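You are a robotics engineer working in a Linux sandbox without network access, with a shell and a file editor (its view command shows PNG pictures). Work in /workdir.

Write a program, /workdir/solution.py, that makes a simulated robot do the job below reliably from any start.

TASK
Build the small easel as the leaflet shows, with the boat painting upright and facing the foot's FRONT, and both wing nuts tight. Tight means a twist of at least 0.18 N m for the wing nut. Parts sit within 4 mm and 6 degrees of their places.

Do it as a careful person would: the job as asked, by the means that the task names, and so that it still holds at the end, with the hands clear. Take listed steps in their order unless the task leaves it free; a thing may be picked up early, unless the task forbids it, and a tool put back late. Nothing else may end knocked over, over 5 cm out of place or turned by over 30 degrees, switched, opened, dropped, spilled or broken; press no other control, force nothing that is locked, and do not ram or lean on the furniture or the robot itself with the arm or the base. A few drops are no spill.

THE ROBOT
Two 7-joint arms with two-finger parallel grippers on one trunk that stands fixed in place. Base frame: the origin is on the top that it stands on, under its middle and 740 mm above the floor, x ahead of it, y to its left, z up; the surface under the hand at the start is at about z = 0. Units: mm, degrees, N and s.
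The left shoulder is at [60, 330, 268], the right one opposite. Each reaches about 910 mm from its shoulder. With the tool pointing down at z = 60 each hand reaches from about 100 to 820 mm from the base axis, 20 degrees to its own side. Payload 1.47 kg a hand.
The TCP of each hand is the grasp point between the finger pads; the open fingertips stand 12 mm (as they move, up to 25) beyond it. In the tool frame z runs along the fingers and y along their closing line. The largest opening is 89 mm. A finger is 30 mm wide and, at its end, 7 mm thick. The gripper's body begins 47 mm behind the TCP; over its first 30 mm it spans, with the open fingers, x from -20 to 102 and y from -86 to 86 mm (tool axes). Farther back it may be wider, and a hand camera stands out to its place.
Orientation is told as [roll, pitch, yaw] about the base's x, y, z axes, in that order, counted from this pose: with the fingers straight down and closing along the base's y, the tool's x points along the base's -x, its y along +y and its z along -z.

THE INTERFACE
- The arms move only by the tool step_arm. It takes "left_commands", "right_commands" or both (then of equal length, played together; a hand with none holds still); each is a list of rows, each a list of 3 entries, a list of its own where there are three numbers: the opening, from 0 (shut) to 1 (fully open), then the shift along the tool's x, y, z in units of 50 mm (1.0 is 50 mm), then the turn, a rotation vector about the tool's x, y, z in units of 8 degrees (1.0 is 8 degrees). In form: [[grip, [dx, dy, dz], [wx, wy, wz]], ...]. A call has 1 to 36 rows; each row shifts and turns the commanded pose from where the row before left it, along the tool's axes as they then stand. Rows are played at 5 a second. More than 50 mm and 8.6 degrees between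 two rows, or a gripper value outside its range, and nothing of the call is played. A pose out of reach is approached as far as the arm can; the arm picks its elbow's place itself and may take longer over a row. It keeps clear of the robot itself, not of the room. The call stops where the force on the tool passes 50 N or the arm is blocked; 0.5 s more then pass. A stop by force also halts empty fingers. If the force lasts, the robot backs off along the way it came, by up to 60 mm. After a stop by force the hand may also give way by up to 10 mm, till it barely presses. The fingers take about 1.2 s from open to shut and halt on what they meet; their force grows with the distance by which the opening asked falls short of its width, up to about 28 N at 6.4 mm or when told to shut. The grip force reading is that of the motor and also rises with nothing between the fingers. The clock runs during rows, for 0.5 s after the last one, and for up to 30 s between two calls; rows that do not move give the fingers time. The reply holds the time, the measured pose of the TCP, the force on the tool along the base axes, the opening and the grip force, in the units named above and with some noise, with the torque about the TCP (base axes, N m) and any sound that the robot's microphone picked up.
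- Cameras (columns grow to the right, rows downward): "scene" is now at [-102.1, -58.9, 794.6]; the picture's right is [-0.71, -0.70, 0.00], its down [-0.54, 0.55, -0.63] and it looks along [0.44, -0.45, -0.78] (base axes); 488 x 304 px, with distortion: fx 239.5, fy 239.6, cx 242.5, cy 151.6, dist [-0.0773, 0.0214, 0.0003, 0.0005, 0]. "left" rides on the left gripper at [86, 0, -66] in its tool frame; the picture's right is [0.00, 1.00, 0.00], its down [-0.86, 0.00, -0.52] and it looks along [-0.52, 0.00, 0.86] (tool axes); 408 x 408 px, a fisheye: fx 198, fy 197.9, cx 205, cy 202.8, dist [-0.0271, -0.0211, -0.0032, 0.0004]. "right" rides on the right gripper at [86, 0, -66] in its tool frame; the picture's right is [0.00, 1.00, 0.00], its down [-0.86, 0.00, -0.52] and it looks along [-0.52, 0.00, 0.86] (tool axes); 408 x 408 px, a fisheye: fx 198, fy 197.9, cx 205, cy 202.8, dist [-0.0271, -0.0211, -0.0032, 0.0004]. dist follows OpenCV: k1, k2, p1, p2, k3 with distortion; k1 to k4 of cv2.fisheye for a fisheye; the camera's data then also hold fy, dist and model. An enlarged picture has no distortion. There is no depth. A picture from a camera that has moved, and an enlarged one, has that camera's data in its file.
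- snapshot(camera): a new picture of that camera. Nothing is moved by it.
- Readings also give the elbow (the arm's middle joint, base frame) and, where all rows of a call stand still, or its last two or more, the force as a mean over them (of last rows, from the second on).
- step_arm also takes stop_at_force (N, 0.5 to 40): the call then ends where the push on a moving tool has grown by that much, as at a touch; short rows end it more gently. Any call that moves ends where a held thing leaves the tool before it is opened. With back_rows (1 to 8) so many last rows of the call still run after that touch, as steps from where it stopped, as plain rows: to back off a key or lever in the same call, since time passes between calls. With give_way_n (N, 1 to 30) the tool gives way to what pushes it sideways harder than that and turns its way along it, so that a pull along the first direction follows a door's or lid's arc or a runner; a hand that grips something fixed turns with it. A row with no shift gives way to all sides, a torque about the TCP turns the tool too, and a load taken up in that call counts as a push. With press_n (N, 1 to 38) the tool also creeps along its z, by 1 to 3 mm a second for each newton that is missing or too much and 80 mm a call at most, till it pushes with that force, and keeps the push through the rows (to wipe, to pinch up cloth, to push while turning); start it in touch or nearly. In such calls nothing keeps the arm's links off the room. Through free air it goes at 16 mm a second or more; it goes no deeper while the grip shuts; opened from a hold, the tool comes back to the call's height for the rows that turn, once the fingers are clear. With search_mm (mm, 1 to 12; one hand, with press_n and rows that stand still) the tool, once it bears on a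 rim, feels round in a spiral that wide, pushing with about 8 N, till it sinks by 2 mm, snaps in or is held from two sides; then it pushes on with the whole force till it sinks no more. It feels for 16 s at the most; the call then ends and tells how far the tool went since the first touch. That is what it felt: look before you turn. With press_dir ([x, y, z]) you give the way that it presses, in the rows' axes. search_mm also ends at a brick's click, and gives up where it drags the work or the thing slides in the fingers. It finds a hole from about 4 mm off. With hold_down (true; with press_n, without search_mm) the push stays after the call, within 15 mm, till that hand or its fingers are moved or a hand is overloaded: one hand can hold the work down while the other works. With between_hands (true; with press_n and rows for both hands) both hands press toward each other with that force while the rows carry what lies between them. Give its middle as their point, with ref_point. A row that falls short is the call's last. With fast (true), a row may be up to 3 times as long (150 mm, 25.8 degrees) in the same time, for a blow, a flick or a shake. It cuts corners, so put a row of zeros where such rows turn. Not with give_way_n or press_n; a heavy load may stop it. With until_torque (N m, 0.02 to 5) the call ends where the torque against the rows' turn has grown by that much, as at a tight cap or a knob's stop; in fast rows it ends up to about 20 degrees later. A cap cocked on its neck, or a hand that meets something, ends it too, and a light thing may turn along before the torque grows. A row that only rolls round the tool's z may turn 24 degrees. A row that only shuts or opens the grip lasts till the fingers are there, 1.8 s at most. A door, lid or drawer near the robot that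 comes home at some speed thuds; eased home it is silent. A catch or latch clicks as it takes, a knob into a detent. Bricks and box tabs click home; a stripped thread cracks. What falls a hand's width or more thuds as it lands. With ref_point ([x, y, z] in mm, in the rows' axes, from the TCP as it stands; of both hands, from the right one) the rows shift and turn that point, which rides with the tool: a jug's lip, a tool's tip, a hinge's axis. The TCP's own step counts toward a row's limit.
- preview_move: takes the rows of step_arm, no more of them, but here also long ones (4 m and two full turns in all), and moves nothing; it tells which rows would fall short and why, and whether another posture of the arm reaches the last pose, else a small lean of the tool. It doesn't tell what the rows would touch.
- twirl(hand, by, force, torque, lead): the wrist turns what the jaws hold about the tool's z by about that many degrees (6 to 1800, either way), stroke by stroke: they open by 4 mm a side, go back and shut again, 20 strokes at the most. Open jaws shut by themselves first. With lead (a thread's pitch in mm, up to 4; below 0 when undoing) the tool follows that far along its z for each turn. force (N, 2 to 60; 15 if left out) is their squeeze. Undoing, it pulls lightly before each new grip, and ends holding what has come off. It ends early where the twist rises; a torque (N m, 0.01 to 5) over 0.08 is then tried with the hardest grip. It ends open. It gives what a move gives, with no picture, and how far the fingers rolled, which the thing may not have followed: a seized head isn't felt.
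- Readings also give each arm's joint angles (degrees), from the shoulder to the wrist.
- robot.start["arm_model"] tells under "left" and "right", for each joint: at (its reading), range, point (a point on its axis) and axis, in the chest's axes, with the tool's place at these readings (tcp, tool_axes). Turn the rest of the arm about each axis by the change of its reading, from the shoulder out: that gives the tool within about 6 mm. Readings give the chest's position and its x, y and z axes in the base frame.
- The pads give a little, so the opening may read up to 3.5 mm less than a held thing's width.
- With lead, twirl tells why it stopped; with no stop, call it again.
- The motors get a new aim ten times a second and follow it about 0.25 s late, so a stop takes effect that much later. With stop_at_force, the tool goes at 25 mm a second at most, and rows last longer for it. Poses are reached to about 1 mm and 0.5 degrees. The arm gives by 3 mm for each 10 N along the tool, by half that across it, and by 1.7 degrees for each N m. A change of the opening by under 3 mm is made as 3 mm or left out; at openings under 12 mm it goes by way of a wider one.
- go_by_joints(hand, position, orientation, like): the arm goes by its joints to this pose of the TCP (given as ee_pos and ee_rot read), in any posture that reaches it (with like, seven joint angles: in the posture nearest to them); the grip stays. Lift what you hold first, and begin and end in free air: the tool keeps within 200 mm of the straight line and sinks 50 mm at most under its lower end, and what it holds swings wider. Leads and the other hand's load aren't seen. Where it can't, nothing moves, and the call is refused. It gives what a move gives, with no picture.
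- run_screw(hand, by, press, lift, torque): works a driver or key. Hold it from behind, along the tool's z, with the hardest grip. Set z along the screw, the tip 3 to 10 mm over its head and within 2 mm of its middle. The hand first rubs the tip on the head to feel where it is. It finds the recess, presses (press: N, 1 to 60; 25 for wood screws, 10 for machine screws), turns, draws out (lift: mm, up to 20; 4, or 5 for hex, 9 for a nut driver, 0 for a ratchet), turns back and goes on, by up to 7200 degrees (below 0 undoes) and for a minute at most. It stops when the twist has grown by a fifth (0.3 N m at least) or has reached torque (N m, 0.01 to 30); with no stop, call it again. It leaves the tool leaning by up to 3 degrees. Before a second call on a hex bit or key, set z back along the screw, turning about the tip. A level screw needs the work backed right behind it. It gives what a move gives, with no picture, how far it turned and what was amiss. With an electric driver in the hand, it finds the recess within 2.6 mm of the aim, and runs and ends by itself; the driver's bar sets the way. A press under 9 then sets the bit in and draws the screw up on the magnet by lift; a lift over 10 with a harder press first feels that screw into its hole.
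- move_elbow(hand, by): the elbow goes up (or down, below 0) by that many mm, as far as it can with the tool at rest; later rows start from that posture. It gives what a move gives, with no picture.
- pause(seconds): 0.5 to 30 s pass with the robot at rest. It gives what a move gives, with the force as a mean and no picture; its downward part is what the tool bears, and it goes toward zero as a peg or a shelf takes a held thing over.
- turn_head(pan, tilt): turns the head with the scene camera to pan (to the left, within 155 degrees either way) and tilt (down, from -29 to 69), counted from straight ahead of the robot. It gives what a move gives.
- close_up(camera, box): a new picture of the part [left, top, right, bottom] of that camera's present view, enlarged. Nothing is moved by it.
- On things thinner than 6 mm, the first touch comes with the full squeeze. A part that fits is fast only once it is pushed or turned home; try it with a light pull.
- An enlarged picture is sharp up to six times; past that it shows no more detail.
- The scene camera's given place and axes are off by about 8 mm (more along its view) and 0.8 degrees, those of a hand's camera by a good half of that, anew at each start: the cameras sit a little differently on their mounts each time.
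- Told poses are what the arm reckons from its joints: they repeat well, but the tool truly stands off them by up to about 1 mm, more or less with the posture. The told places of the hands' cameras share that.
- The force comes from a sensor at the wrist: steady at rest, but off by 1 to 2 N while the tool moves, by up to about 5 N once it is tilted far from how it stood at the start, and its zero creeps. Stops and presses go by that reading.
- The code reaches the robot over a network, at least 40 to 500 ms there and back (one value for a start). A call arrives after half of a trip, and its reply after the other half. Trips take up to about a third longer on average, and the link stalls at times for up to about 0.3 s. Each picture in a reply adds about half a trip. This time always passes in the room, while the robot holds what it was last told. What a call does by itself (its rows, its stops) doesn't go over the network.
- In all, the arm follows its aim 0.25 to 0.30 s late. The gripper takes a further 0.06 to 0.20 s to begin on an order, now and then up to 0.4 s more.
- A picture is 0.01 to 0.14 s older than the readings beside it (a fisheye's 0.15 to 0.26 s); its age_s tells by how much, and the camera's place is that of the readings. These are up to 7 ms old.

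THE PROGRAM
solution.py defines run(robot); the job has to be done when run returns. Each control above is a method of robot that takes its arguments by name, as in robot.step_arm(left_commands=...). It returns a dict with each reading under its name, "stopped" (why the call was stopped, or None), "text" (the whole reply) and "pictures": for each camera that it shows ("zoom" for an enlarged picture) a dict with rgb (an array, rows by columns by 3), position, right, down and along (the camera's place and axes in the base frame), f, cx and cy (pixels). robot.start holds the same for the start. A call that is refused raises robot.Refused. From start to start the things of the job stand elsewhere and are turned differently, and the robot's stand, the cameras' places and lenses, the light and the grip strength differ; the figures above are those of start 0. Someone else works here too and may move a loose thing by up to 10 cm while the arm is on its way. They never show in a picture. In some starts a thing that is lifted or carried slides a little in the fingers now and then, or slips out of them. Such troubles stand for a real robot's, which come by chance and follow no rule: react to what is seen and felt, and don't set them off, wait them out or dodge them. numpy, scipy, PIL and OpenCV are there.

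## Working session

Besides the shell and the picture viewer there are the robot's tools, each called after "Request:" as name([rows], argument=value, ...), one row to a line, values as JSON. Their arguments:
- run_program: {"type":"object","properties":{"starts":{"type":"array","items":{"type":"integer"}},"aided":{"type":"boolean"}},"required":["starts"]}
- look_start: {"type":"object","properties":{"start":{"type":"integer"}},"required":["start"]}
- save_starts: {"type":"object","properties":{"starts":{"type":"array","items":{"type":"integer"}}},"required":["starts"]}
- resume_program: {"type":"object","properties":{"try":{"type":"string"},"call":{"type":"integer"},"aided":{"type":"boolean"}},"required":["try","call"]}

Start 0 reads:
time: 0.0
left_ee_pos: [389.0, -43.5, 330.6]
left_ee_rot: [0.0, 0.0, 0.0]
left_contact_force: [0.0, 0.0, 0.0]
left_ft_torque: [0.0, 0.0, 0.0]
left_gripper_width: 88.8
left_finger_force: 0.1
left_joint angles: [43.3, 3.7, 5.5, 95.7, -0.4, 80.6, -131.1]
left_elbow: [108.0, 277.0, 557.0]
right_ee_pos: [357.6, -396.1, 326.6]
right_ee_rot: [0.0, 0.1, 0.0]
right_contact_force: [0.0, 0.0, 0.0]
right_ft_torque: [0.0, 0.0, 0.0]
right_gripper_width: 88.8
right_finger_force: 0.1
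right_joint angles: [-53.7, -40.4, 28.5, 130.5, 18.0, 86.6, 147.6]
right_elbow: [-12.0, -190.0, 521.0]
chest position: [-0.1, 0.0, 268.1]
chest axes: [[1.0, 0.0, 0.0], [0.0, 1.0, 0.0], [0.0, 0.0, 1.0]]
head pan, tilt: [-45.5, 51.0]
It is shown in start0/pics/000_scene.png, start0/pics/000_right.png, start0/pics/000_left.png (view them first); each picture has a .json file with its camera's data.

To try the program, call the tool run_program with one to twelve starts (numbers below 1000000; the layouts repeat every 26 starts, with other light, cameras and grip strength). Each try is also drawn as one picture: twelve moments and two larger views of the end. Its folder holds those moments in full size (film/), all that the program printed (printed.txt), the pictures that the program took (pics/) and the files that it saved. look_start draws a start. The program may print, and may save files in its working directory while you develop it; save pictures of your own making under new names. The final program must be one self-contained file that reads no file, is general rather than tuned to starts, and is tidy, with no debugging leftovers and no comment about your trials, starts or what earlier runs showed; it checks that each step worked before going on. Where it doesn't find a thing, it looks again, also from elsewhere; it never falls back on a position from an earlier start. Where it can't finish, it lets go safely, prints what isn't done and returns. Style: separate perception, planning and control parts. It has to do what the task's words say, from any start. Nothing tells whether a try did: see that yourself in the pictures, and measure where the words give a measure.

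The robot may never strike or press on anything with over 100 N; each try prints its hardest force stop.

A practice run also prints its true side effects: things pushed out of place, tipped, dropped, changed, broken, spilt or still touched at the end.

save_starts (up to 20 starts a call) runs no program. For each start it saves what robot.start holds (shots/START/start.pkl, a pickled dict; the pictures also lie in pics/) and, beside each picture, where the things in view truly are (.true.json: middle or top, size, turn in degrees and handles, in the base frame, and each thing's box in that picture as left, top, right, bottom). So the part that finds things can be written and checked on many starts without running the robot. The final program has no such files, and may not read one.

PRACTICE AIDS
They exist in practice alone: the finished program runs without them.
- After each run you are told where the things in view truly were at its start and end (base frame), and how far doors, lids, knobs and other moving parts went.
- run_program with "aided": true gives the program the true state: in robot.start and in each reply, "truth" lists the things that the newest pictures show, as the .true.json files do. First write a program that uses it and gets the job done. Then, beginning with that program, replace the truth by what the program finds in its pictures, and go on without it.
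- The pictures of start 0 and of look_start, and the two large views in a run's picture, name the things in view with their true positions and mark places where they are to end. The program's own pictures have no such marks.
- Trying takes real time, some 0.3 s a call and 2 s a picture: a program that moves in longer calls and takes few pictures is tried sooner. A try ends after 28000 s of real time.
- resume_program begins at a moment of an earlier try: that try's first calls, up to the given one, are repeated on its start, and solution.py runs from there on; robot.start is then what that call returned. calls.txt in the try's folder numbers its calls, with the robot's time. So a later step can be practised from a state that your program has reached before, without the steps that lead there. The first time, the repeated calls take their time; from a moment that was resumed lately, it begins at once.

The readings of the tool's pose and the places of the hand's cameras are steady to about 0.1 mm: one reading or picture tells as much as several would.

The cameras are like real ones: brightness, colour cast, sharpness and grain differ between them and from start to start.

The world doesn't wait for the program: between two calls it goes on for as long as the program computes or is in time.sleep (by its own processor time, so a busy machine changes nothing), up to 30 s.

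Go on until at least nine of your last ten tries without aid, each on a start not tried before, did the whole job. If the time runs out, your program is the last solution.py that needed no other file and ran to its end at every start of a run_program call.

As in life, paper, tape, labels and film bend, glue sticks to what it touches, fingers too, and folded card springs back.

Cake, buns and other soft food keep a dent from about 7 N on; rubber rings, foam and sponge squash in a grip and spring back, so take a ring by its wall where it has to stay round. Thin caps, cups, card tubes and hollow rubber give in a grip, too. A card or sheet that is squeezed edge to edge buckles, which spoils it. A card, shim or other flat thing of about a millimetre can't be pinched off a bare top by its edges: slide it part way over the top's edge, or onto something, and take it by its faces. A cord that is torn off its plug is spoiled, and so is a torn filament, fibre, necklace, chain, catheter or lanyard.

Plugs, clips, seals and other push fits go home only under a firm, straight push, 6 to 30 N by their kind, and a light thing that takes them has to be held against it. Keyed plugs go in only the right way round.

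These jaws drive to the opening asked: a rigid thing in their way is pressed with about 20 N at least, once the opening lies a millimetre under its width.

```bash
cd /workdir; ls -laR . | head -50; cat start0/pics/*.json; nproc; free -g; python3 -V
```

```text
.:
total 16
drwxr-xr-x  4 agent agent 4096 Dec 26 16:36 .
drwxr-xr-x 22 root  root  4096 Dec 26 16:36 ..
drwxr-xr-x  2 agent agent 4096 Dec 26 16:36 pics
drwxr-xr-x  3 agent agent 4096 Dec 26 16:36 start0

./pics:
total 8
drwxr-xr-x 2 agent agent 4096 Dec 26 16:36 .
drwxr-xr-x 4 agent agent 4096 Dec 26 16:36 ..

./start0:
total 12
drwxr-xr-x 3 agent agent 4096 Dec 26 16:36 .
drwxr-xr-x 4 agent agent 4096 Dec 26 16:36 ..
drwxr-xr-x 2 agent agent 4096 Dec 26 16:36 pics

./start0/pics:
total 664
drwxr-xr-x 2 agent agent   4096 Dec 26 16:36 .
drwxr-xr-x 3 agent agent   4096 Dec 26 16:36 ..
-rw-r--r-- 1 agent agent    270 Jan  1  1970 000_left.json
-rw-r--r-- 1 agent agent 204318 Jan  1  1970 000_left.png
-rw-r--r-- 1 agent agent    273 Jan  1  1970 000_right.json
-rw-r--r-- 1 agent agent 240938 Jan  1  1970 000_right.png
-rw-r--r-- 1 agent agent    275 Jan  1  1970 000_scene.json
-rw-r--r-- 1 agent agent 209910 Jan  1  1970 000_scene.png
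{"position": [301.9, -43.4, 396.2], "right": [-0.0001, 1.0, -0.0011], "down": [0.8562, 0.0007, 0.5166], "along": [0.5166, -0.0009, -0.8562], "f": 198.0, "cx": 205.0, "cy": 202.8, "fy": 197.9, "dist": [-0.0271, -0.0211, -0.0032, 0.0004], "model": "fisheye", "age_s": 0.2}{"position": [271.0, -396.3, 392.8], "right": [-0.0001, 1.0, -0.0006], "down": [0.8567, 0.0004, 0.5159], "along": [0.5159, -0.0005, -0.8567], "f": 198.0, "cx": 205.0, "cy": 202.8, "fy": 197.9, "dist": [-0.0271, -0.0211, -0.0032, 0.0004], "model": "fisheye", "age_s": 0.198}{"position": [-102.1, -58.9, 794.6], "right": [-0.7135, -0.7007, 0.0], "down": [-0.5448, 0.5548, -0.6288], "along": [0.4405, -0.4486, -0.7776], "f": 239.5, "cx": 242.5, "cy": 151.6, "fy": 239.6, "dist": [-0.0773, 0.0214, 0.0003, 0.0005, 0], "model": "radial", "age_s": 0.053}2
               total        used        free      shared  buff/cache   available
Mem:               3           0           3           0           0           3
Swap:              0           0           0
Python 3.13.15
```

View /workdir/start0/pics/000_scene.png

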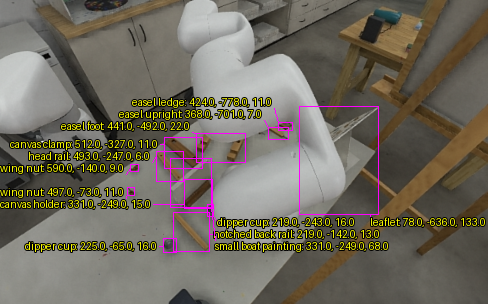

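View /workdir/start0/pics/000_right.png

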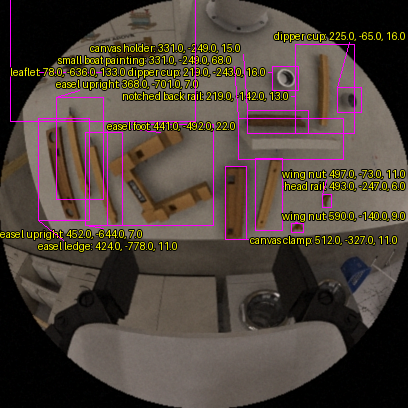

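View /workdir/start0/pics/000_left.png

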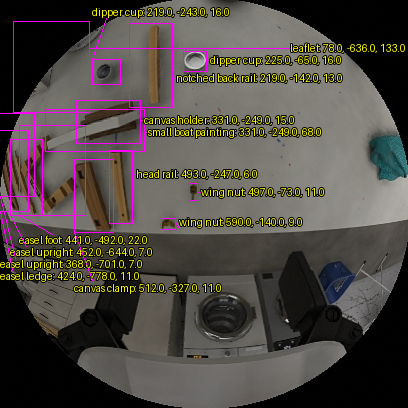

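Request:
save_starts(starts=[0,1,2,3,4,5,6,7,8,9,10,11,12])

```text
shots/0: start.pkl, pics/000_scene.true.json, pics/000_right.true.json, pics/000_left.true.json
shots/1: start.pkl, pics/000_scene.true.json, pics/000_right.true.json, pics/000_left.true.json
shots/2: start.pkl, pics/000_scene.true.json, pics/000_right.true.json, pics/000_left.true.json
shots/3: start.pkl, pics/000_scene.true.json, pics/000_right.true.json, pics/000_left.true.json
shots/4: start.pkl, pics/000_scene.true.json, pics/000_right.true.json, pics/000_left.true.json
shots/5: start.pkl, pics/000_scene.true.json, pics/000_right.true.json, pics/000_left.true.json
shots/6: start.pkl, pics/000_scene.true.json, pics/000_right.true.json, pics/000_left.true.json
shots/7: start.pkl, pics/000_scene.true.json, pics/000_right.true.json, pics/000_left.true.json
shots/8: start.pkl, pics/000_scene.true.json, pics/000_right.true.json, pics/000_left.true.json
shots/9: start.pkl, pics/000_scene.true.json, pics/000_right.true.json, pics/000_left.true.json
shots/10: start.pkl, pics/000_scene.true.json, pics/000_right.true.json, pics/000_left.true.json
shots/11: start.pkl, pics/000_scene.true.json, pics/000_right.true.json, pics/000_left.true.json
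shots/12: start.pkl, pics/000_scene.true.json, pics/000_right.true.json, pics/000_left.true.json
```

Request:
look_start(start=1)

```text
time: 0.0
left_ee_pos: [463.0, 2.1, 300.8]
left_ee_rot: [0.0, 0.0, 0.0]
left_contact_force: [0.0, 0.0, 0.0]
left_ft_torque: [0.0, 0.0, 0.0]
left_gripper_width: 88.7
left_finger_force: 0.0
left_joint angles: [27.0, 8.1, 13.2, 95.4, -1.9, 76.7, -139.5]
left_elbow: [136.0, 277.9, 551.2]
right_ee_pos: [429.3, -363.7, 292.6]
right_ee_rot: [0.0, 0.1, 0.0]
right_contact_force: [0.0, 0.0, 0.0]
right_ft_torque: [0.0, 0.0, 0.0]
right_gripper_width: 88.7
right_finger_force: 0.0
right_joint angles: [75.4, -51.0, -55.7, 123.8, -39.9, 90.8, -147.9]
right_elbow: [49.0, -543.2, 474.8]
chest position: [-0.1, 0.1, 268.1]
chest axes: [[1.0, -0.0002, 0.0], [0.0002, 1.0, 0.0], [0.0, 0.0, 1.0]]
head pan, tilt: [-7.3, 58.3]
pictures: runs/002_start1/pics/000_scene.png, runs/002_start1/pics/000_right.png, runs/002_start1/pics/000_left.png
```

```bash
cd /workdir; ls -R shots/0 runs pics; cat shots/0/pics/000_right.true.json; echo; python3 -c "
import pickle
d=pickle.load(open('shots/0/start.pkl','rb'))
for k,v in d.items():
    if k=='pictures':
        for c,p in v.items(): print(c,{a:(b if a!='rgb' else b.shape) for a,b in p.items()})
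    else: print(k,v)
"; pip list 2>/dev/null; which gcc g++
```

```text
pics:

runs:
002_start1

runs/002_start1:
pics

runs/002_start1/pics:
000_left.json
000_left.png
000_right.json
000_right.png
000_scene.json
000_scene.png

shots/0:
pics
start.pkl

shots/0/pics:
000_left.json
000_left.png
000_left.true.json
000_right.json
000_right.png
000_right.true.json
000_scene.json
000_scene.png
000_scene.true.json
{"time_s": 0.0, "things": [{"name": "easel foot", "centre": [441.0, -492.0, 22.0], "size": [172.0, 170.0, 44.0], "yaw": 25.0, "tilt": 0, "foot_top_z": [0.0, 44.0], "box": [107, 124, 213, 225]}, {"name": "notched back rail", "centre": [219.0, -142.0, 13.0], "size": [172.0, 16.0, 26.0], "yaw": -179.0, "tilt": 0, "foot_top_z": [0.0, 26.0], "box": [295, 44, 354, 133]}, {"name": "easel upright", "centre": [452.0, -644.0, 7.0], "size": [28.0, 14.0, 238.0], "yaw": 94.0, "tilt": 90, "foot_top_z": [0.0, 14.0], "box": [85, 132, 122, 225]}, {"name": "dipper cup", "centre": [225.0, -65.0, 16.0], "size": [37.0, 37.0, 32.0], "yaw": 47.0, "tilt": 0, "foot_top_z": [0.0, 32.0], "box": [337, 87, 361, 112]}, {"name": "easel upright", "centre": [368.0, -701.0, 7.0], "size": [28.0, 14.0, 238.0], "yaw": 92.0, "tilt": 90, "foot_top_z": [0.0, 14.0], "box": [56, 97, 103, 199]}, {"name": "dipper cup", "centre": [219.0, -243.0, 16.0], "size": [37.0, 37.0, 32.0], "yaw": 154.0, "tilt": 0, "foot_top_z": [0.0, 32.0], "box": [272, 66, 298, 90]}, {"name": "easel ledge", "centre": [424.0, -778.0, 11.0], "size": [270.0, 54.0, 21.0], "yaw": -3.0, "tilt": 0, "foot_top_z": [0.0, 21.0], "box": [38, 118, 89, 220]}, {"name": "small boat painting", "centre": [331.0, -249.0, 68.0], "size": [160.0, 16.0, 120.0], "yaw": 95.0, "tilt": 0, "foot_top_z": [8.0, 128.0], "box": [238, 118, 343, 159]}, {"name": "canvas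 clamp", "centre": [512.0, -327.0, 11.0], "size": [190.0, 46.0, 22.0], "yaw": -177.0, "tilt": 0, "foot_top_z": [0.0, 22.0], "box": [225, 166, 246, 239]}, {"name": "head rail", "centre": [493.0, -247.0, 6.0], "size": [184.0, 24.0, 12.0], "yaw": 176.0, "tilt": 0, "foot_top_z": [0.0, 12.0], "box": [255, 158, 282, 230]}, {"name": "wing nut", "centre": [590.0, -140.0, 9.0], "size": [38.0, 17.0, 21.0], "yaw": 97.0, "tilt": 90, "foot_top_z": [0.0, 17.0], "box": [291, 223, 303, 232]}, {"name": "wing nut", "centre": [497.0, -73.0, 11.0], "size": [38.0, 17.0, 21.0], "yaw": 175.0, "tilt": 0, "foot_top_z": [0.0, 21.0], "box": [322, 194, 331, 207]}, {"name": "canvas holder", "centre": [331.0, -249.0, 15.0], "size": [120.0, 60.0, 30.0], "yaw": 95.0, "tilt": 0, "foot_top_z": [0.0, 30.0], "box": [247, 110, 308, 133]}, {"name": "leaflet", "centre": [78.0, -636.0, 133.0], "size": [420.0, 193.0, 265.0], "yaw": 84.0, "tilt": 0, "foot_top_z": [0.0, 265.0], "box": [10, -5, 195, 121]}]}
stopped None
text time: 0.0
left_ee_pos: [389.0, -43.5, 330.6]
left_ee_rot: [0.0, 0.0, 0.0]
left_contact_force: [0.0, 0.0, 0.0]
left_ft_torque: [0.0, 0.0, 0.0]
left_gripper_width: 88.8
left_finger_force: 0.1
left_joint angles: [43.3, 3.7, 5.5, 95.7, -0.4, 80.6, -131.1]
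left_elbow: [108.0, 277.0, 557.0]
right_ee_pos: [357.6, -396.1, 326.6]
right_ee_rot: [0.0, 0.1, 0.0]
right_contact_force: [0.0, 0.0, 0.0]
right_ft_torque: [0.0, 0.0, 0.0]
right_gripper_width: 88.8
right_finger_force: 0.1
right_joint angles: [-53.7, -40.4, 28.5, 130.5, 18.0, 86.6, 147.6]
right_elbow: [-12.0, -190.0, 521.0]
chest position: [-0.1, 0.0, 268.1]
chest axes: [[1.0, 0.0, 0.0], [0.0, 1.0, 0.0], [0.0, 0.0, 1.0]]
head pan, tilt: [-45.5, 51.0]
time 0.0
left_ee_pos [389.0, -43.5, 330.6]
left_ee_rot [0.0, 0.0, 0.0]
left_contact_force [0.0, 0.0, 0.0]
left_ft_torque [0.0, 0.0, 0.0]
left_gripper_width 88.8
left_finger_force 0.1
left_joint angles [43.3, 3.7, 5.5, 95.7, -0.4, 80.6, -131.1]
left_elbow [108.0, 277.0, 557.0]
right_ee_pos [357.6, -396.1, 326.6]
right_ee_rot [0.0, 0.1, 0.0]
right_contact_force [0.0, 0.0, 0.0]
right_ft_torque [0.0, 0.0, 0.0]
right_gripper_width 88.8
right_finger_force 0.1
right_joint angles [-53.7, -40.4, 28.5, 130.5, 18.0, 86.6, 147.6]
right_elbow [-12.0, -190.0, 521.0]
chest position [-0.1, 0.0, 268.1]
chest axes [[1.0, 0.0, 0.0], [0.0, 1.0, 0.0], [0.0, 0.0, 1.0]]
head pan, tilt [-45.5, 51.0]
scene {'position': array([-102.1,  -58.9,  794.6]), 'right': array([-0.7135, -0.7007,  0.    ]), 'down': array([-0.5448,  0.5548, -0.6288]), 'along': array([ 0.4405, -0.4486, -0.7776]), 'f': 239.5, 'cx': 242.5, 'cy': 151.6, 'fy': 239.6, 'dist': array([-0.0773,  0.0214,  0.0003,  0.0005,  0.    ]), 'model': 'radial', 'age_s': 0.053, 'rgb': (304, 488, 3)}
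right {'position': array([ 271. , -396.3,  392.8]), 'right': array([-1.e-04,  1.e+00, -6.e-04]), 'down': array([8.567e-01, 4.000e-04, 5.159e-01]), 'along': array([ 5.159e-01, -5.000e-04, -8.567e-01]), 'f': 198.0, 'cx': 205.0, 'cy': 202.8, 'fy': 197.9, 'dist': array([-0.0271, -0.0211, -0.0032,  0.0004]), 'model': 'fisheye', 'age_s': 0.198, 'rgb': (408, 408, 3)}
left {'position': array([301.9, -43.4, 396.2]), 'right': array([-1.0e-04,  1.0e+00, -1.1e-03]), 'down': array([8.562e-01, 7.000e-04, 5.166e-01]), 'along': array([ 0.5166, -0.0009, -0.8562]), 'f': 198.0, 'cx': 205.0, 'cy': 202.8, 'fy': 197.9, 'dist': array([-0.0271, -0.0211, -0.0032,  0.0004]), 'model': 'fisheye', 'age_s': 0.2, 'rgb': (408, 408, 3)}
arm_model {'left': {'at': [43.32, 3.73, 5.53, 95.7, -0.37, 80.62, -131.08], 'range': [[-175.0, 175.0], [-116.0, 118.0], [-175.0, 175.0], [-3.0, 181.0], [-175.0, 175.0], [-95.0, 178.0], [-175.0, 175.0]], 'point': [[60.0, 330.0, 0.0], [60.0, 330.0, 0.0], [73.9, 316.9, 292.4], [108.3, 277.5, 289.0], [339.2, 13.6, 309.5], [339.2, 13.6, 309.5], [389.1, -43.6, 212.5]], 'axis': [[0.0, 0.0, -1.0], [0.6861, 0.7275, 0.0], [-0.0473, 0.0446, -0.9979], [0.7528, 0.6582, -0.0063], [-0.6486, 0.7434, 0.1634], [0.7536, 0.6574, 0.0], [0.0003, -0.0004, 1.0]], 'slides': [False, False, False, False, False, False, False], 'tcp': [389.0, -43.5, 62.7], 'tool_axes': [[-1.0, -0.0003, 0.0003], [-0.0003, 1.0, 0.0004], [-0.0003, 0.0004, -1.0]]}, 'right': {'at': [-53.68, -40.43, 28.47, 130.53, 18.04, 86.56, 147.59], 'range': [[-175.0, 175.0], [-116.0, 118.0], [-175.0, 175.0], [-3.0, 181.0], [-175.0, 175.0], [-95.0, 178.0], [-175.0, 175.0]], 'point': [[60.0, -330.0, 0.0], [60.0, -330.0, 0.0], [-52.5, -176.9, 223.1], [-11.6, -190.4, 253.0], [293.8, -355.7, 305.5], [293.8, -355.7, 305.5], [357.8, -396.4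, 208.4]], 'axis': [[0.0, 0.0, 1.0], [0.8057, 0.5923, 0.0], [-0.3841, 0.5226, 0.7612], [0.4934, 0.813, -0.3092], [0.8428, -0.5348, -0.0614], [0.5358, 0.8443, -0.0001], [-0.0013, 0.0007, -1.0]], 'slides': [False, False, False, False, False, False, False], 'tcp': [357.6, -396.2, 58.6], 'tool_axes': [[-1.0, -0.0003, 0.0013], [-0.0003, 1.0, 0.0007], [-0.0013, 0.0007, -1.0]]}}which: no gcc in (/usr/local/sbin:/usr/local/bin:/usr/sbin:/usr/bin:/sbin:/bin)
which: no g++ in (/usr/local/sbin:/usr/local/bin:/usr/sbin:/usr/bin:/sbin:/bin)
```

View /workdir/runs/002_start1/pics/000_scene.png

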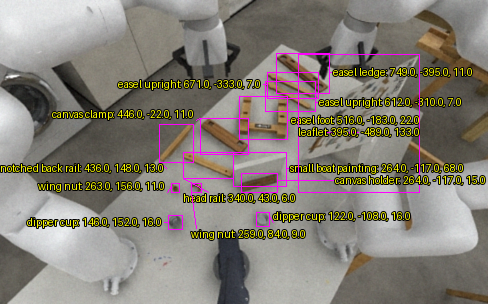

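Request:
save_starts(starts=[13,14,15,16,17,18,19,20,21,22,23,24,25])

```text
shots/13: start.pkl, pics/000_scene.true.json, pics/000_right.true.json, pics/000_left.true.json
shots/14: start.pkl, pics/000_scene.true.json, pics/000_right.true.json, pics/000_left.true.json
shots/15: start.pkl, pics/000_scene.true.json, pics/000_right.true.json, pics/000_left.true.json
shots/16: start.pkl, pics/000_scene.true.json, pics/000_right.true.json, pics/000_left.true.json
shots/17: start.pkl, pics/000_scene.true.json, pics/000_right.true.json, pics/000_left.true.json
shots/18: start.pkl, pics/000_scene.true.json, pics/000_right.true.json, pics/000_left.true.json
shots/19: start.pkl, pics/000_scene.true.json, pics/000_right.true.json, pics/000_left.true.json
shots/20: start.pkl, pics/000_scene.true.json, pics/000_right.true.json, pics/000_left.true.json
shots/21: start.pkl, pics/000_scene.true.json, pics/000_right.true.json, pics/000_left.true.json
shots/22: start.pkl, pics/000_scene.true.json, pics/000_right.true.json, pics/000_left.true.json
shots/23: start.pkl, pics/000_scene.true.json, pics/000_right.true.json, pics/000_left.true.json
shots/24: start.pkl, pics/000_scene.true.json, pics/000_right.true.json, pics/000_left.true.json
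shots/25: start.pkl, pics/000_scene.true.json, pics/000_right.true.json, pics/000_left.true.json
```

```bash
cd /workdir; cat > /workdir/lst.py <<'E'
import json,pickle,sys,glob
import numpy as np
for s in range(26):
    try: d=pickle.load(open(f'shots/{s}/start.pkl','rb'))
    except: continue
    th={}
    for c in ['scene','left','right']:
        for t in json.load(open(f'shots/{s}/pics/000_{c}.true.json'))['things']:
            th[(t['name'],tuple(t['centre']))]=t
    print('==',s,d['left_ee_pos'],d['right_ee_pos'],d['head pan, tilt'],d['chest position'])
    if s<4:
      for k,t in sorted(th.items()):
        print('  ',t['name'],t['centre'],t['size'],t['yaw'],t['tilt'],{a:b for a,b in t.items() if a not in('name','centre','size','yaw','tilt','box')})
E
python3 lst.py; python3 -c "import cv2,scipy,numpy,PIL;print(cv2.__version__,scipy.__version__,numpy.__version__,PIL.__version__)"; python3 -c "import matplotlib"; python3 -c "import numba"; python3 -c "import torch";python3 -c "import sklearn"; python3 -c "import mujoco"
```

```text
== 0 [389.0, -43.5, 330.6] [357.6, -396.1, 326.6] [-45.5, 51.0] [-0.1, 0.0, 268.1]
   canvas clamp [512.0, -327.0, 11.0] [190.0, 46.0, 22.0] -177.0 0 {'foot_top_z': [0.0, 22.0]}
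   canvas holder [331.0, -249.0, 15.0] [120.0, 60.0, 30.0] 95.0 0 {'foot_top_z': [0.0, 30.0]}
   dipper cup [219.0, -243.0, 16.0] [37.0, 37.0, 32.0] 154.0 0 {'foot_top_z': [0.0, 32.0]}
   dipper cup [225.0, -65.0, 16.0] [37.0, 37.0, 32.0] 47.0 0 {'foot_top_z': [0.0, 32.0]}
   easel foot [441.0, -492.0, 22.0] [172.0, 170.0, 44.0] 25.0 0 {'foot_top_z': [0.0, 44.0]}
   easel ledge [424.0, -778.0, 11.0] [270.0, 54.0, 21.0] -3.0 0 {'foot_top_z': [0.0, 21.0]}
   easel upright [368.0, -701.0, 7.0] [28.0, 14.0, 238.0] 92.0 90 {'foot_top_z': [0.0, 14.0]}
   easel upright [452.0, -644.0, 7.0] [28.0, 14.0, 238.0] 94.0 90 {'foot_top_z': [0.0, 14.0]}
   head rail [493.0, -247.0, 6.0] [184.0, 24.0, 12.0] 176.0 0 {'foot_top_z': [0.0, 12.0]}
   leaflet [78.0, -636.0, 133.0] [420.0, 193.0, 265.0] 84.0 0 {'foot_top_z': [0.0, 265.0]}
   notched back rail [219.0, -142.0, 13.0] [172.0, 16.0, 26.0] -179.0 0 {'foot_top_z': [0.0, 26.0]}
   small boat painting [331.0, -249.0, 68.0] [160.0, 16.0, 120.0] 95.0 0 {'foot_top_z': [8.0, 128.0]}
   wing nut [497.0, -73.0, 11.0] [38.0, 17.0, 21.0] 175.0 0 {'foot_top_z': [0.0, 21.0]}
   wing nut [590.0, -140.0, 9.0] [38.0, 17.0, 21.0] 97.0 90 {'foot_top_z': [0.0, 17.0]}
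== 1 [463.0, 2.1, 300.8] [429.3, -363.7, 292.6] [-7.3, 58.3] [-0.1, 0.1, 268.1]
   canvas clamp [446.0, -22.0, 11.0] [190.0, 46.0, 22.0] -137.0 0 {'foot_top_z': [0.0, 22.0]}
   canvas holder [264.0, -117.0, 15.0] [120.0, 60.0, 30.0] 99.0 0 {'foot_top_z': [0.0, 30.0]}
   dipper cup [122.0, -108.0, 16.0] [37.0, 37.0, 32.0] -108.0 0 {'foot_top_z': [0.0, 32.0]}
   dipper cup [146.0, 152.0, 16.0] [37.0, 37.0, 32.0] 93.0 0 {'foot_top_z': [0.0, 32.0]}
   easel foot [516.0, -183.0, 22.0] [172.0, 170.0, 44.0] -104.0 0 {'foot_top_z': [0.0, 44.0]}
   easel ledge [749.0, -395.0, 11.0] [270.0, 54.0, 21.0] -150.0 0 {'foot_top_z': [0.0, 21.0]}
   easel upright [612.0, -310.0, 7.0] [28.0, 14.0, 238.0] 134.0 90 {'foot_top_z': [0.0, 14.0]}
   easel upright [671.0, -333.0, 7.0] [28.0, 14.0, 238.0] 138.0 90 {'foot_top_z': [0.0, 14.0]}
   head rail [340.0, 43.0, 6.0] [184.0, 24.0, 12.0] -122.0 0 {'foot_top_z': [0.0, 12.0]}
   leaflet [395.0, -489.0, 133.0] [420.0, 193.0, 265.0] 136.0 0 {'foot_top_z': [0.0, 265.0]}
   notched back rail [436.0, 148.0, 13.0] [172.0, 16.0, 26.0] -39.0 0 {'foot_top_z': [0.0, 26.0]}
   small boat painting [264.0, -117.0, 68.0] [160.0, 16.0, 120.0] 99.0 0 {'foot_top_z': [8.0, 128.0]}
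   wing nut [259.0, 84.0, 9.0] [38.0, 17.0, 21.0] -137.0 90 {'foot_top_z': [0.0, 17.0]}
   wing nut [263.0, 156.0, 11.0] [38.0, 17.0, 21.0] -145.0 0 {'foot_top_z': [0.0, 21.0]}
== 2 [389.3, 42.5, 289.0] [492.6, -339.9, 277.3] [-2.5, 60.6] [0.0, -0.1, 267.9]
   canvas clamp [364.0, -23.0, 11.0] [190.0, 46.0, 22.0] -161.0 0 {'foot_top_z': [0.0, 22.0]}
   canvas holder [233.0, -158.0, 15.0] [120.0, 60.0, 30.0] 159.0 0 {'foot_top_z': [0.0, 30.0]}
   dipper cup [128.0, -48.0, 16.0] [37.0, 37.0, 32.0] -88.0 0 {'foot_top_z': [0.0, 32.0]}
   dipper cup [236.0, 176.0, 16.0] [37.0, 37.0, 32.0] 131.0 0 {'foot_top_z': [0.0, 32.0]}
   easel foot [462.0, -218.0, 22.0] [172.0, 170.0, 44.0] 146.0 0 {'foot_top_z': [0.0, 44.0]}
   easel ledge [679.0, -408.0, 11.0] [270.0, 54.0, 21.0] -138.0 0 {'foot_top_z': [0.0, 21.0]}
   easel upright [643.0, -253.0, 7.0] [28.0, 14.0, 238.0] 130.0 90 {'foot_top_z': [0.0, 14.0]}
   easel upright [669.0, -309.0, 7.0] [28.0, 14.0, 238.0] 133.0 90 {'foot_top_z': [0.0, 14.0]}
   head rail [162.0, 51.0, 6.0] [184.0, 24.0, 12.0] 145.0 0 {'foot_top_z': [0.0, 12.0]}
   leaflet [387.0, -536.0, 133.0] [420.0, 193.0, 265.0] 142.0 0 {'foot_top_z': [0.0, 265.0]}
   notched back rail [445.0, 101.0, 13.0] [172.0, 16.0, 26.0] 134.0 0 {'foot_top_z': [0.0, 26.0]}
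   small boat painting [233.0, -158.0, 68.0] [160.0, 16.0, 120.0] 159.0 0 {'foot_top_z': [8.0, 128.0]}
   wing nut [279.0, 121.0, 11.0] [38.0, 17.0, 21.0] -142.0 0 {'foot_top_z': [0.0, 21.0]}
   wing nut [308.0, 71.0, 11.0] [38.0, 17.0, 21.0] 171.0 0 {'foot_top_z': [0.0, 21.0]}
== 3 [460.7, -44.7, 226.1] [386.8, -538.9, 307.6] [-17.0, 52.9] [-0.0, -0.0, 268.0]
   canvas clamp [520.0, -208.0, 11.0] [190.0, 46.0, 22.0] -140.0 0 {'foot_top_z': [0.0, 22.0]}
   canvas holder [360.0, -324.0, 15.0] [120.0, 60.0, 30.0] 97.0 0 {'foot_top_z': [0.0, 30.0]}
   dipper cup [243.0, -57.0, 16.0] [37.0, 37.0, 32.0] -161.0 0 {'foot_top_z': [0.0, 32.0]}
   dipper cup [356.0, 79.0, 16.0] [37.0, 37.0, 32.0] 128.0 0 {'foot_top_z': [0.0, 32.0]}
   easel foot [566.0, -396.0, 22.0] [172.0, 170.0, 44.0] 153.0 0 {'foot_top_z': [0.0, 44.0]}
   easel ledge [797.0, -653.0, 11.0] [270.0, 54.0, 21.0] 78.0 0 {'foot_top_z': [0.0, 21.0]}
   easel upright [704.0, -473.0, 7.0] [28.0, 14.0, 238.0] 132.0 90 {'foot_top_z': [0.0, 14.0]}
   easel upright [741.0, -522.0, 7.0] [28.0, 14.0, 238.0] 137.0 90 {'foot_top_z': [0.0, 14.0]}
   head rail [492.0, -122.0, 6.0] [184.0, 24.0, 12.0] -141.0 0 {'foot_top_z': [0.0, 12.0]}
   leaflet [450.0, -654.0, 133.0] [420.0, 193.0, 265.0] 135.0 0 {'foot_top_z': [0.0, 265.0]}
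   notched back rail [414.0, -114.0, 13.0] [172.0, 16.0, 26.0] -143.0 0 {'foot_top_z': [0.0, 26.0]}
   small boat painting [360.0, -324.0, 68.0] [160.0, 16.0, 120.0] 97.0 0 {'foot_top_z': [8.0, 128.0]}
   wing nut [329.0, -38.0, 11.0] [38.0, 17.0, 21.0] -125.0 0 {'foot_top_z': [0.0, 21.0]}
   wing nut [444.0, 5.0, 11.0] [38.0, 17.0, 21.0] -123.0 0 {'foot_top_z': [0.0, 21.0]}
== 4 [462.9, 4.3, 263.3] [449.4, -456.0, 287.1] [-6.2, 58.2] [0.0, 0.1, 268.1]
== 5 [462.8, 8.6, 347.7] [426.3, -479.2, 248.9] [-6.4, 53.9] [-0.1, -0.1, 268.1]
== 6 [461.0, -40.0, 225.3] [373.6, -456.6, 334.1] [-5.1, 58.9] [0.1, -0.1, 267.9]
== 7 [462.8, 10.7, 314.8] [400.4, -410.6, 316.0] [-13.9, 53.2] [0.0, -0.0, 267.8]
== 8 [384.4, -75.0, 329.4] [401.2, -435.5, 321.0] [-8.0, 60.4] [-0.1, 0.0, 268.1]
== 9 [387.4, 55.0, 320.1] [342.2, -311.2, 355.1] [-9.0, 59.6] [-0.1, 0.1, 268.0]
== 10 [462.7, -3.7, 339.0] [419.4, -497.7, 320.1] [-3.1, 56.8] [-0.0, -0.0, 268.2]
== 11 [503.1, -1.1, 273.9] [393.5, -455.9, 350.1] [-46.2, 58.4] [0.2, -0.0, 268.1]
== 12 [462.5, 14.5, 280.7] [382.5, -477.8, 353.6] [-36.1, 60.7] [-0.0, 0.0, 268.0]
== 13 [462.5, -12.2, 318.1] [455.4, -449.7, 298.5] [-12.5, 56.6] [-0.0, 0.1, 268.1]
== 14 [389.1, 46.6, 322.2] [435.9, -478.7, 322.5] [-16.2, 51.9] [-0.2, -0.1, 268.0]
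== 15 [462.8, -8.2, 249.8] [362.9, -528.3, 329.0] [-15.1, 56.0] [-0.0, -0.1, 268.0]
== 16 [385.6, -67.3, 353.8] [436.7, -469.3, 261.2] [-14.8, 53.0] [-0.1, 0.1, 268.1]
== 17 [389.6, 41.6, 283.0] [340.1, -312.6, 355.9] [-1.6, 57.5] [0.1, 0.0, 268.0]
== 18 [463.0, 4.2, 299.2] [415.2, -407.6, 276.0] [-26.8, 49.6] [0.0, 0.2, 268.0]
== 19 [459.8, 51.3, 254.5] [529.0, -393.4, 284.4] [-11.8, 54.4] [-0.1, 0.1, 268.0]
== 20 [462.5, 8.6, 319.2] [362.7, -287.9, 341.5] [-5.8, 57.4] [-0.1, 0.1, 268.0]
== 21 [512.8, 76.6, 277.3] [411.3, -340.5, 250.3] [-7.4, 58.4] [0.2, 0.0, 268.1]
== 22 [506.5, -8.8, 300.3] [354.1, -483.7, 356.8] [-8.6, 53.5] [0.1, 0.1, 267.9]
== 23 [390.1, 36.1, 277.2] [473.2, -360.2, 277.6] [-8.5, 58.6] [0.1, -0.0, 267.9]
== 24 [462.9, 2.9, 348.0] [379.9, -476.7, 251.4] [-32.8, 48.7] [-0.0, 0.1, 268.0]
== 25 [496.8, 19.5, 355.1] [361.9, -288.6, 331.7] [-18.6, 58.3] [-0.2, -0.1, 268.1]
4.12.0 1.16.1 2.3.5 12.3.0Traceback (most recent call last):
  File "<string>", line 1, in <module>
    import matplotlib
ModuleNotFoundError: No module named 'matplotlib'
Traceback (most recent call last):
  File "<string>", line 1, in <module>
    import numba
ModuleNotFoundError: No module named 'numba'
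Traceback (most recent call last):
  File "<string>", line 1, in <module>
    import torch
ModuleNotFoundError: No module named 'torch'
Traceback (most recent call last):
  File "<string>", line 1, in <module>
    import sklearn
ModuleNotFoundError: No module named 'sklearn'
```

```bash
cd /workdir; mkdir -p dev; cat > dev/layouts.py <<'E'
import json,pickle,sys,glob
import numpy as np, cv2
def truth(s):
    th={}
    for c in ['scene','left','right']:
        for t in json.load(open(f'/workdir/shots/{s}/pics/000_{c}.true.json'))['things']:
            th[(t['name'],tuple(t['centre']))]=t
    return [th[k] for k in sorted(th)]
if __name__=='__main__':
  tiles=[]
  for s in range(26):
    im=np.full((390,330,3),255,np.uint8)
    P=lambda x,y:(int(130-y*0.22*1.0-20),int(300-x*0.22))
    P=lambda x,y:(int(90-y*0.25),int(300-x*0.25))
    cv2.putText(im,str(s),(5,20),0,0.6,(0,0,0),1)
    for y in(330,-330):
        cv2.circle(im,P(60,y),18,(0,0,0),1)
    for t in truth(s):
        c=np.array(t['centre'][:2]);a=np.radians(t['yaw']);sz=t['size']
        l,w=sz[0],sz[1]
        if t['tilt']==90: w=sz[2]
        u=np.array([np.cos(a),np.sin(a)]);v=np.array([-u[1],u[0]])
        pts=np.array([P(*(c+i*l/2*u+j*w/2*v)) for i,j in[(1,1),(1,-1),(-1,-1),(-1,1)]])
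        col={'easel foot':(0,0,255),'easel upright':(0,160,0),'easel ledge':(255,0,0),'head rail':(0,160,255),'canvas clamp':(255,0,255),'notched back rail':(160,160,0),'leaflet':(128,128,128)}.get(t['name'],(0,0,0))
        cv2.polylines(im,[pts],True,col,1,cv2.LINE_AA)
        if t['name'] in('easel foot','small boat painting','leaflet'): cv2.line(im,P(*c),P(*(c-v*w*.5-v*30)),col,1)
        if t['tilt'] not in (0,) and t['name']!='easel upright': cv2.circle(im,P(*c),2,(0,0,255),-1)
    tiles.append(im[60:330])
    cv2.putText(tiles[-1],str(s),(5,20),0,0.6,(0,0,0),1)
    print(s,[(t['name'][:12],t['tilt']) for t in truth(s) if t['tilt']!=0 and t['name']!='easel upright'],len(truth(s)), [t['size'] for t in truth(s) if t['name'] in('easel foot','small boat painting','easel ledge')],set(t['name'] for t in truth(s))-set(t['name'] for t in truth(0)))
  while len(tiles)%6: tiles.append(tiles[0]*0)
  cv2.imwrite('/workdir/dev/lay.png',np.vstack([np.hstack(tiles[i:i+6]) for i in range(0,len(tiles),6)]))
E
python3 dev/layouts.py
```

```text
0 [('wing nut', 90)] 14 [[172.0, 170.0, 44.0], [270.0, 54.0, 21.0], [160.0, 16.0, 120.0]] set()
1 [('wing nut', 90)] 14 [[172.0, 170.0, 44.0], [270.0, 54.0, 21.0], [160.0, 16.0, 120.0]] set()
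2 [] 14 [[172.0, 170.0, 44.0], [270.0, 54.0, 21.0], [160.0, 16.0, 120.0]] set()
3 [] 14 [[172.0, 170.0, 44.0], [270.0, 54.0, 21.0], [160.0, 16.0, 120.0]] set()
4 [('wing nut', 90)] 14 [[172.0, 170.0, 44.0], [270.0, 54.0, 21.0], [160.0, 16.0, 120.0]] set()
5 [] 14 [[172.0, 170.0, 44.0], [270.0, 54.0, 21.0], [160.0, 16.0, 120.0]] set()
6 [('wing nut', 90), ('wing nut', 90)] 14 [[172.0, 170.0, 44.0], [270.0, 54.0, 21.0], [160.0, 16.0, 120.0]] set()
7 [('wing nut', 90)] 14 [[172.0, 170.0, 44.0], [270.0, 54.0, 21.0], [160.0, 16.0, 120.0]] set()
8 [] 14 [[172.0, 170.0, 44.0], [270.0, 54.0, 21.0], [160.0, 16.0, 120.0]] set()
9 [] 14 [[172.0, 170.0, 44.0], [270.0, 54.0, 21.0], [160.0, 16.0, 120.0]] set()
10 [] 14 [[172.0, 170.0, 44.0], [270.0, 54.0, 21.0], [160.0, 16.0, 120.0]] set()
11 [] 14 [[172.0, 170.0, 44.0], [270.0, 54.0, 21.0], [160.0, 16.0, 120.0]] set()
12 [('wing nut', 90), ('wing nut', 90)] 14 [[172.0, 170.0, 44.0], [270.0, 54.0, 21.0], [160.0, 16.0, 120.0]] set()
13 [] 14 [[172.0, 170.0, 44.0], [270.0, 54.0, 21.0], [160.0, 16.0, 120.0]] set()
14 [] 14 [[172.0, 170.0, 44.0], [270.0, 54.0, 21.0], [160.0, 16.0, 120.0]] set()
15 [('wing nut', 90)] 14 [[172.0, 170.0, 44.0], [270.0, 54.0, 21.0], [160.0, 16.0, 120.0]] set()
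16 [('wing nut', 90), ('wing nut', 90)] 14 [[172.0, 170.0, 44.0], [270.0, 54.0, 21.0], [160.0, 16.0, 120.0]] set()
17 [('wing nut', 90)] 14 [[172.0, 170.0, 44.0], [270.0, 54.0, 21.0], [160.0, 16.0, 120.0]] set()
18 [] 14 [[172.0, 170.0, 44.0], [270.0, 54.0, 21.0], [160.0, 16.0, 120.0]] set()
19 [] 14 [[172.0, 170.0, 44.0], [270.0, 54.0, 21.0], [160.0, 16.0, 120.0]] set()
20 [] 14 [[172.0, 170.0, 44.0], [270.0, 54.0, 21.0], [160.0, 16.0, 120.0]] set()
21 [] 14 [[172.0, 170.0, 44.0], [270.0, 54.0, 21.0], [160.0, 16.0, 120.0]] set()
22 [] 14 [[172.0, 170.0, 44.0], [270.0, 54.0, 21.0], [160.0, 16.0, 120.0]] set()
23 [] 14 [[172.0, 170.0, 44.0], [270.0, 54.0, 21.0], [160.0, 16.0, 120.0]] set()
24 [] 14 [[172.0, 170.0, 44.0], [270.0, 54.0, 21.0], [160.0, 16.0, 120.0]] set()
25 [] 14 [[172.0, 170.0, 44.0], [270.0, 54.0, 21.0], [160.0, 16.0, 120.0]] set()
```

View /workdir/dev/lay.png

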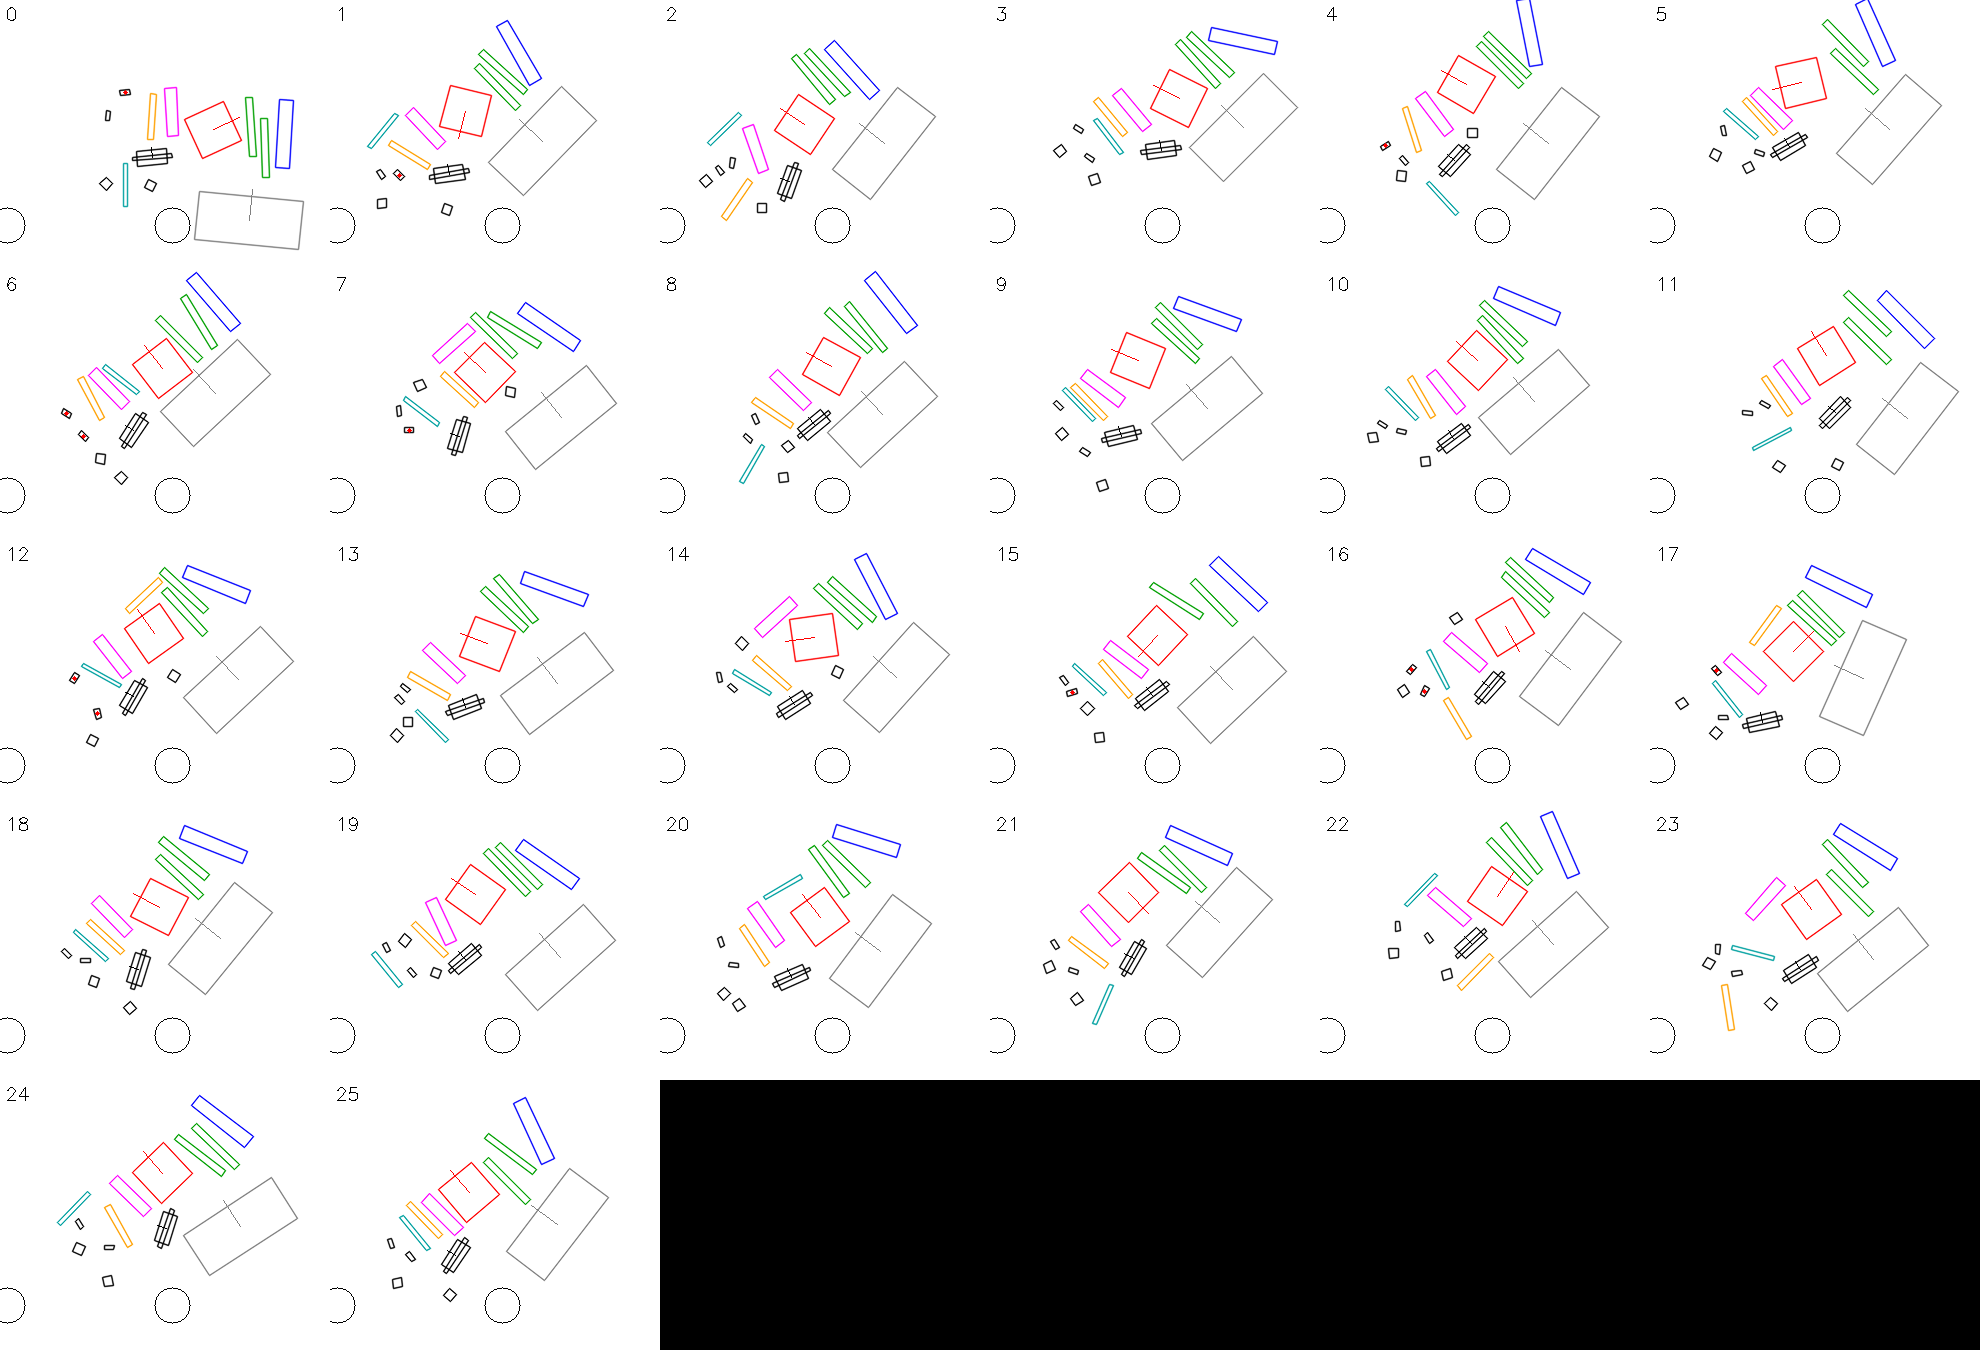

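```bash
cd /workdir; cat > dev/base.py <<'E'
import numpy as np, cv2, pickle, time
from scipy.spatial.transform import Rotation as Rot
R0=np.diag([-1.,1,-1])
def rot_of(rpy): return Rot.from_euler('xyz',rpy,degrees=True).as_matrix()@R0
def rpy_of(R): return Rot.from_matrix(R@R0.T).as_euler('xyz',degrees=True)
def Rz(a): return Rot.from_euler('z',a,degrees=True).as_matrix()
def unit(v): v=np.asarray(v,float); return v/np.linalg.norm(v)
CAM_P=np.array([86,0,-66.]); CAM_R=np.array([[0,1,0],[-0.8565,0,-0.5162],[-0.5162,0,0.8565]]).T
def look_pose(eye,target,up=(0,0,1)):
    a=unit(np.array(target,float)-eye); r=unit(np.cross(a,up)); d=np.cross(a,r)
    R=np.array([r,d,a]).T@CAM_R.T
    R=Rot.from_matrix(R).as_matrix()
    return np.array(eye,float)-R@CAM_P,R
class Bot:
    def __init__(s,robot):
        s.r=robot; s.last=robot.start; s.grip={'left':1.,'right':1.}
    def pose(s,h): return np.array(s.last[h+'_ee_pos'],float),rot_of(s.last[h+'_ee_rot'])
    def rows(s,h,p,R,grip=None,step=45,turn=8):
        p0,Ra=s.pose(h)
        if grip is not None: s.grip[h]=grip
        w=Rot.from_matrix(Ra.T@R).as_rotvec(degrees=True)
        n=max(1,int(np.ceil(max(np.linalg.norm(p-p0)/step,np.linalg.norm(w)/turn))))
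        out=[]
        for i in range(n):
            Ri=Ra@Rot.from_rotvec(w*i/n,degrees=True).as_matrix()
            out.append([s.grip[h],(Ri.T@(p-p0)/n/50).tolist(),(w/n/8).tolist()])
        return out
    def move(s,h,p,R,grip=None,step=45,turn=8,**kw):
        rows=s.rows(h,np.array(p,float),R,grip,step,turn)
        for i in range(0,len(rows),36):
            s.last=s.r.step_arm(**{h+'_commands':rows[i:i+36]},**kw)
            if s.last['stopped']: print('STOP',s.last['stopped']); break
        q,Q=s.pose(h)
        print(h,'to',np.round(p,1),np.round(rpy_of(R),1),'err',np.round(q-p,1),round(Rot.from_matrix(Q.T@R).magnitude()*57.3,1),'t',s.last['time'])
        return s.last
    def joints(s,h,p,R,**kw):
        try: s.last=s.r.go_by_joints(hand=h,position=[float(x) for x in p],orientation=[float(x) for x in rpy_of(R)],**kw)
        except s.r.Refused as e: print('refused',e); return None
        print(h,'joints',s.last[h+'_ee_pos'],s.last[h+'_ee_rot'],s.last[h+'_joint angles'],s.last['stopped'],s.last['time'])
        return s.last
E
cat dev/base.py > solution.py; cat >> solution.py <<'E'
def run(robot):
    b=Bot(robot)
    print(robot.start.keys()); print([a for a in dir(robot) if a[0]!='_'])
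    print(robot.start.get('truth'))
    r=b.move('right',[620,-380,420],rot_of([0,0,0]))
    print(r['text']); print(r['pictures'].keys())
    L=np.array([395,-489,135.]); n=np.array([.695,.719,0])
    p,R=look_pose(L+n*330+[0,0,170],L)
    print(p,rpy_of(R))
    print(robot.preview_move(left_commands=b.rows('left',p,R))['text'])
    b.move('right',[700,-500,450],rot_of([0,0,0]))
    b.joints('left',p,R)
    r=robot.snapshot(camera='left'); print(r['text'])
    for box in ([80,100,330,300],[80,110,210,210],[200,110,330,210],[80,200,210,300],[200,200,330,300]):
        r=robot.close_up(camera='left',box=box); print(r['text']); print({k:v for k,v in r['pictures']['zoom'].items() if k!='rgb'},r['pictures']['zoom']['rgb'].shape)
E
```

```text
(no output)
```

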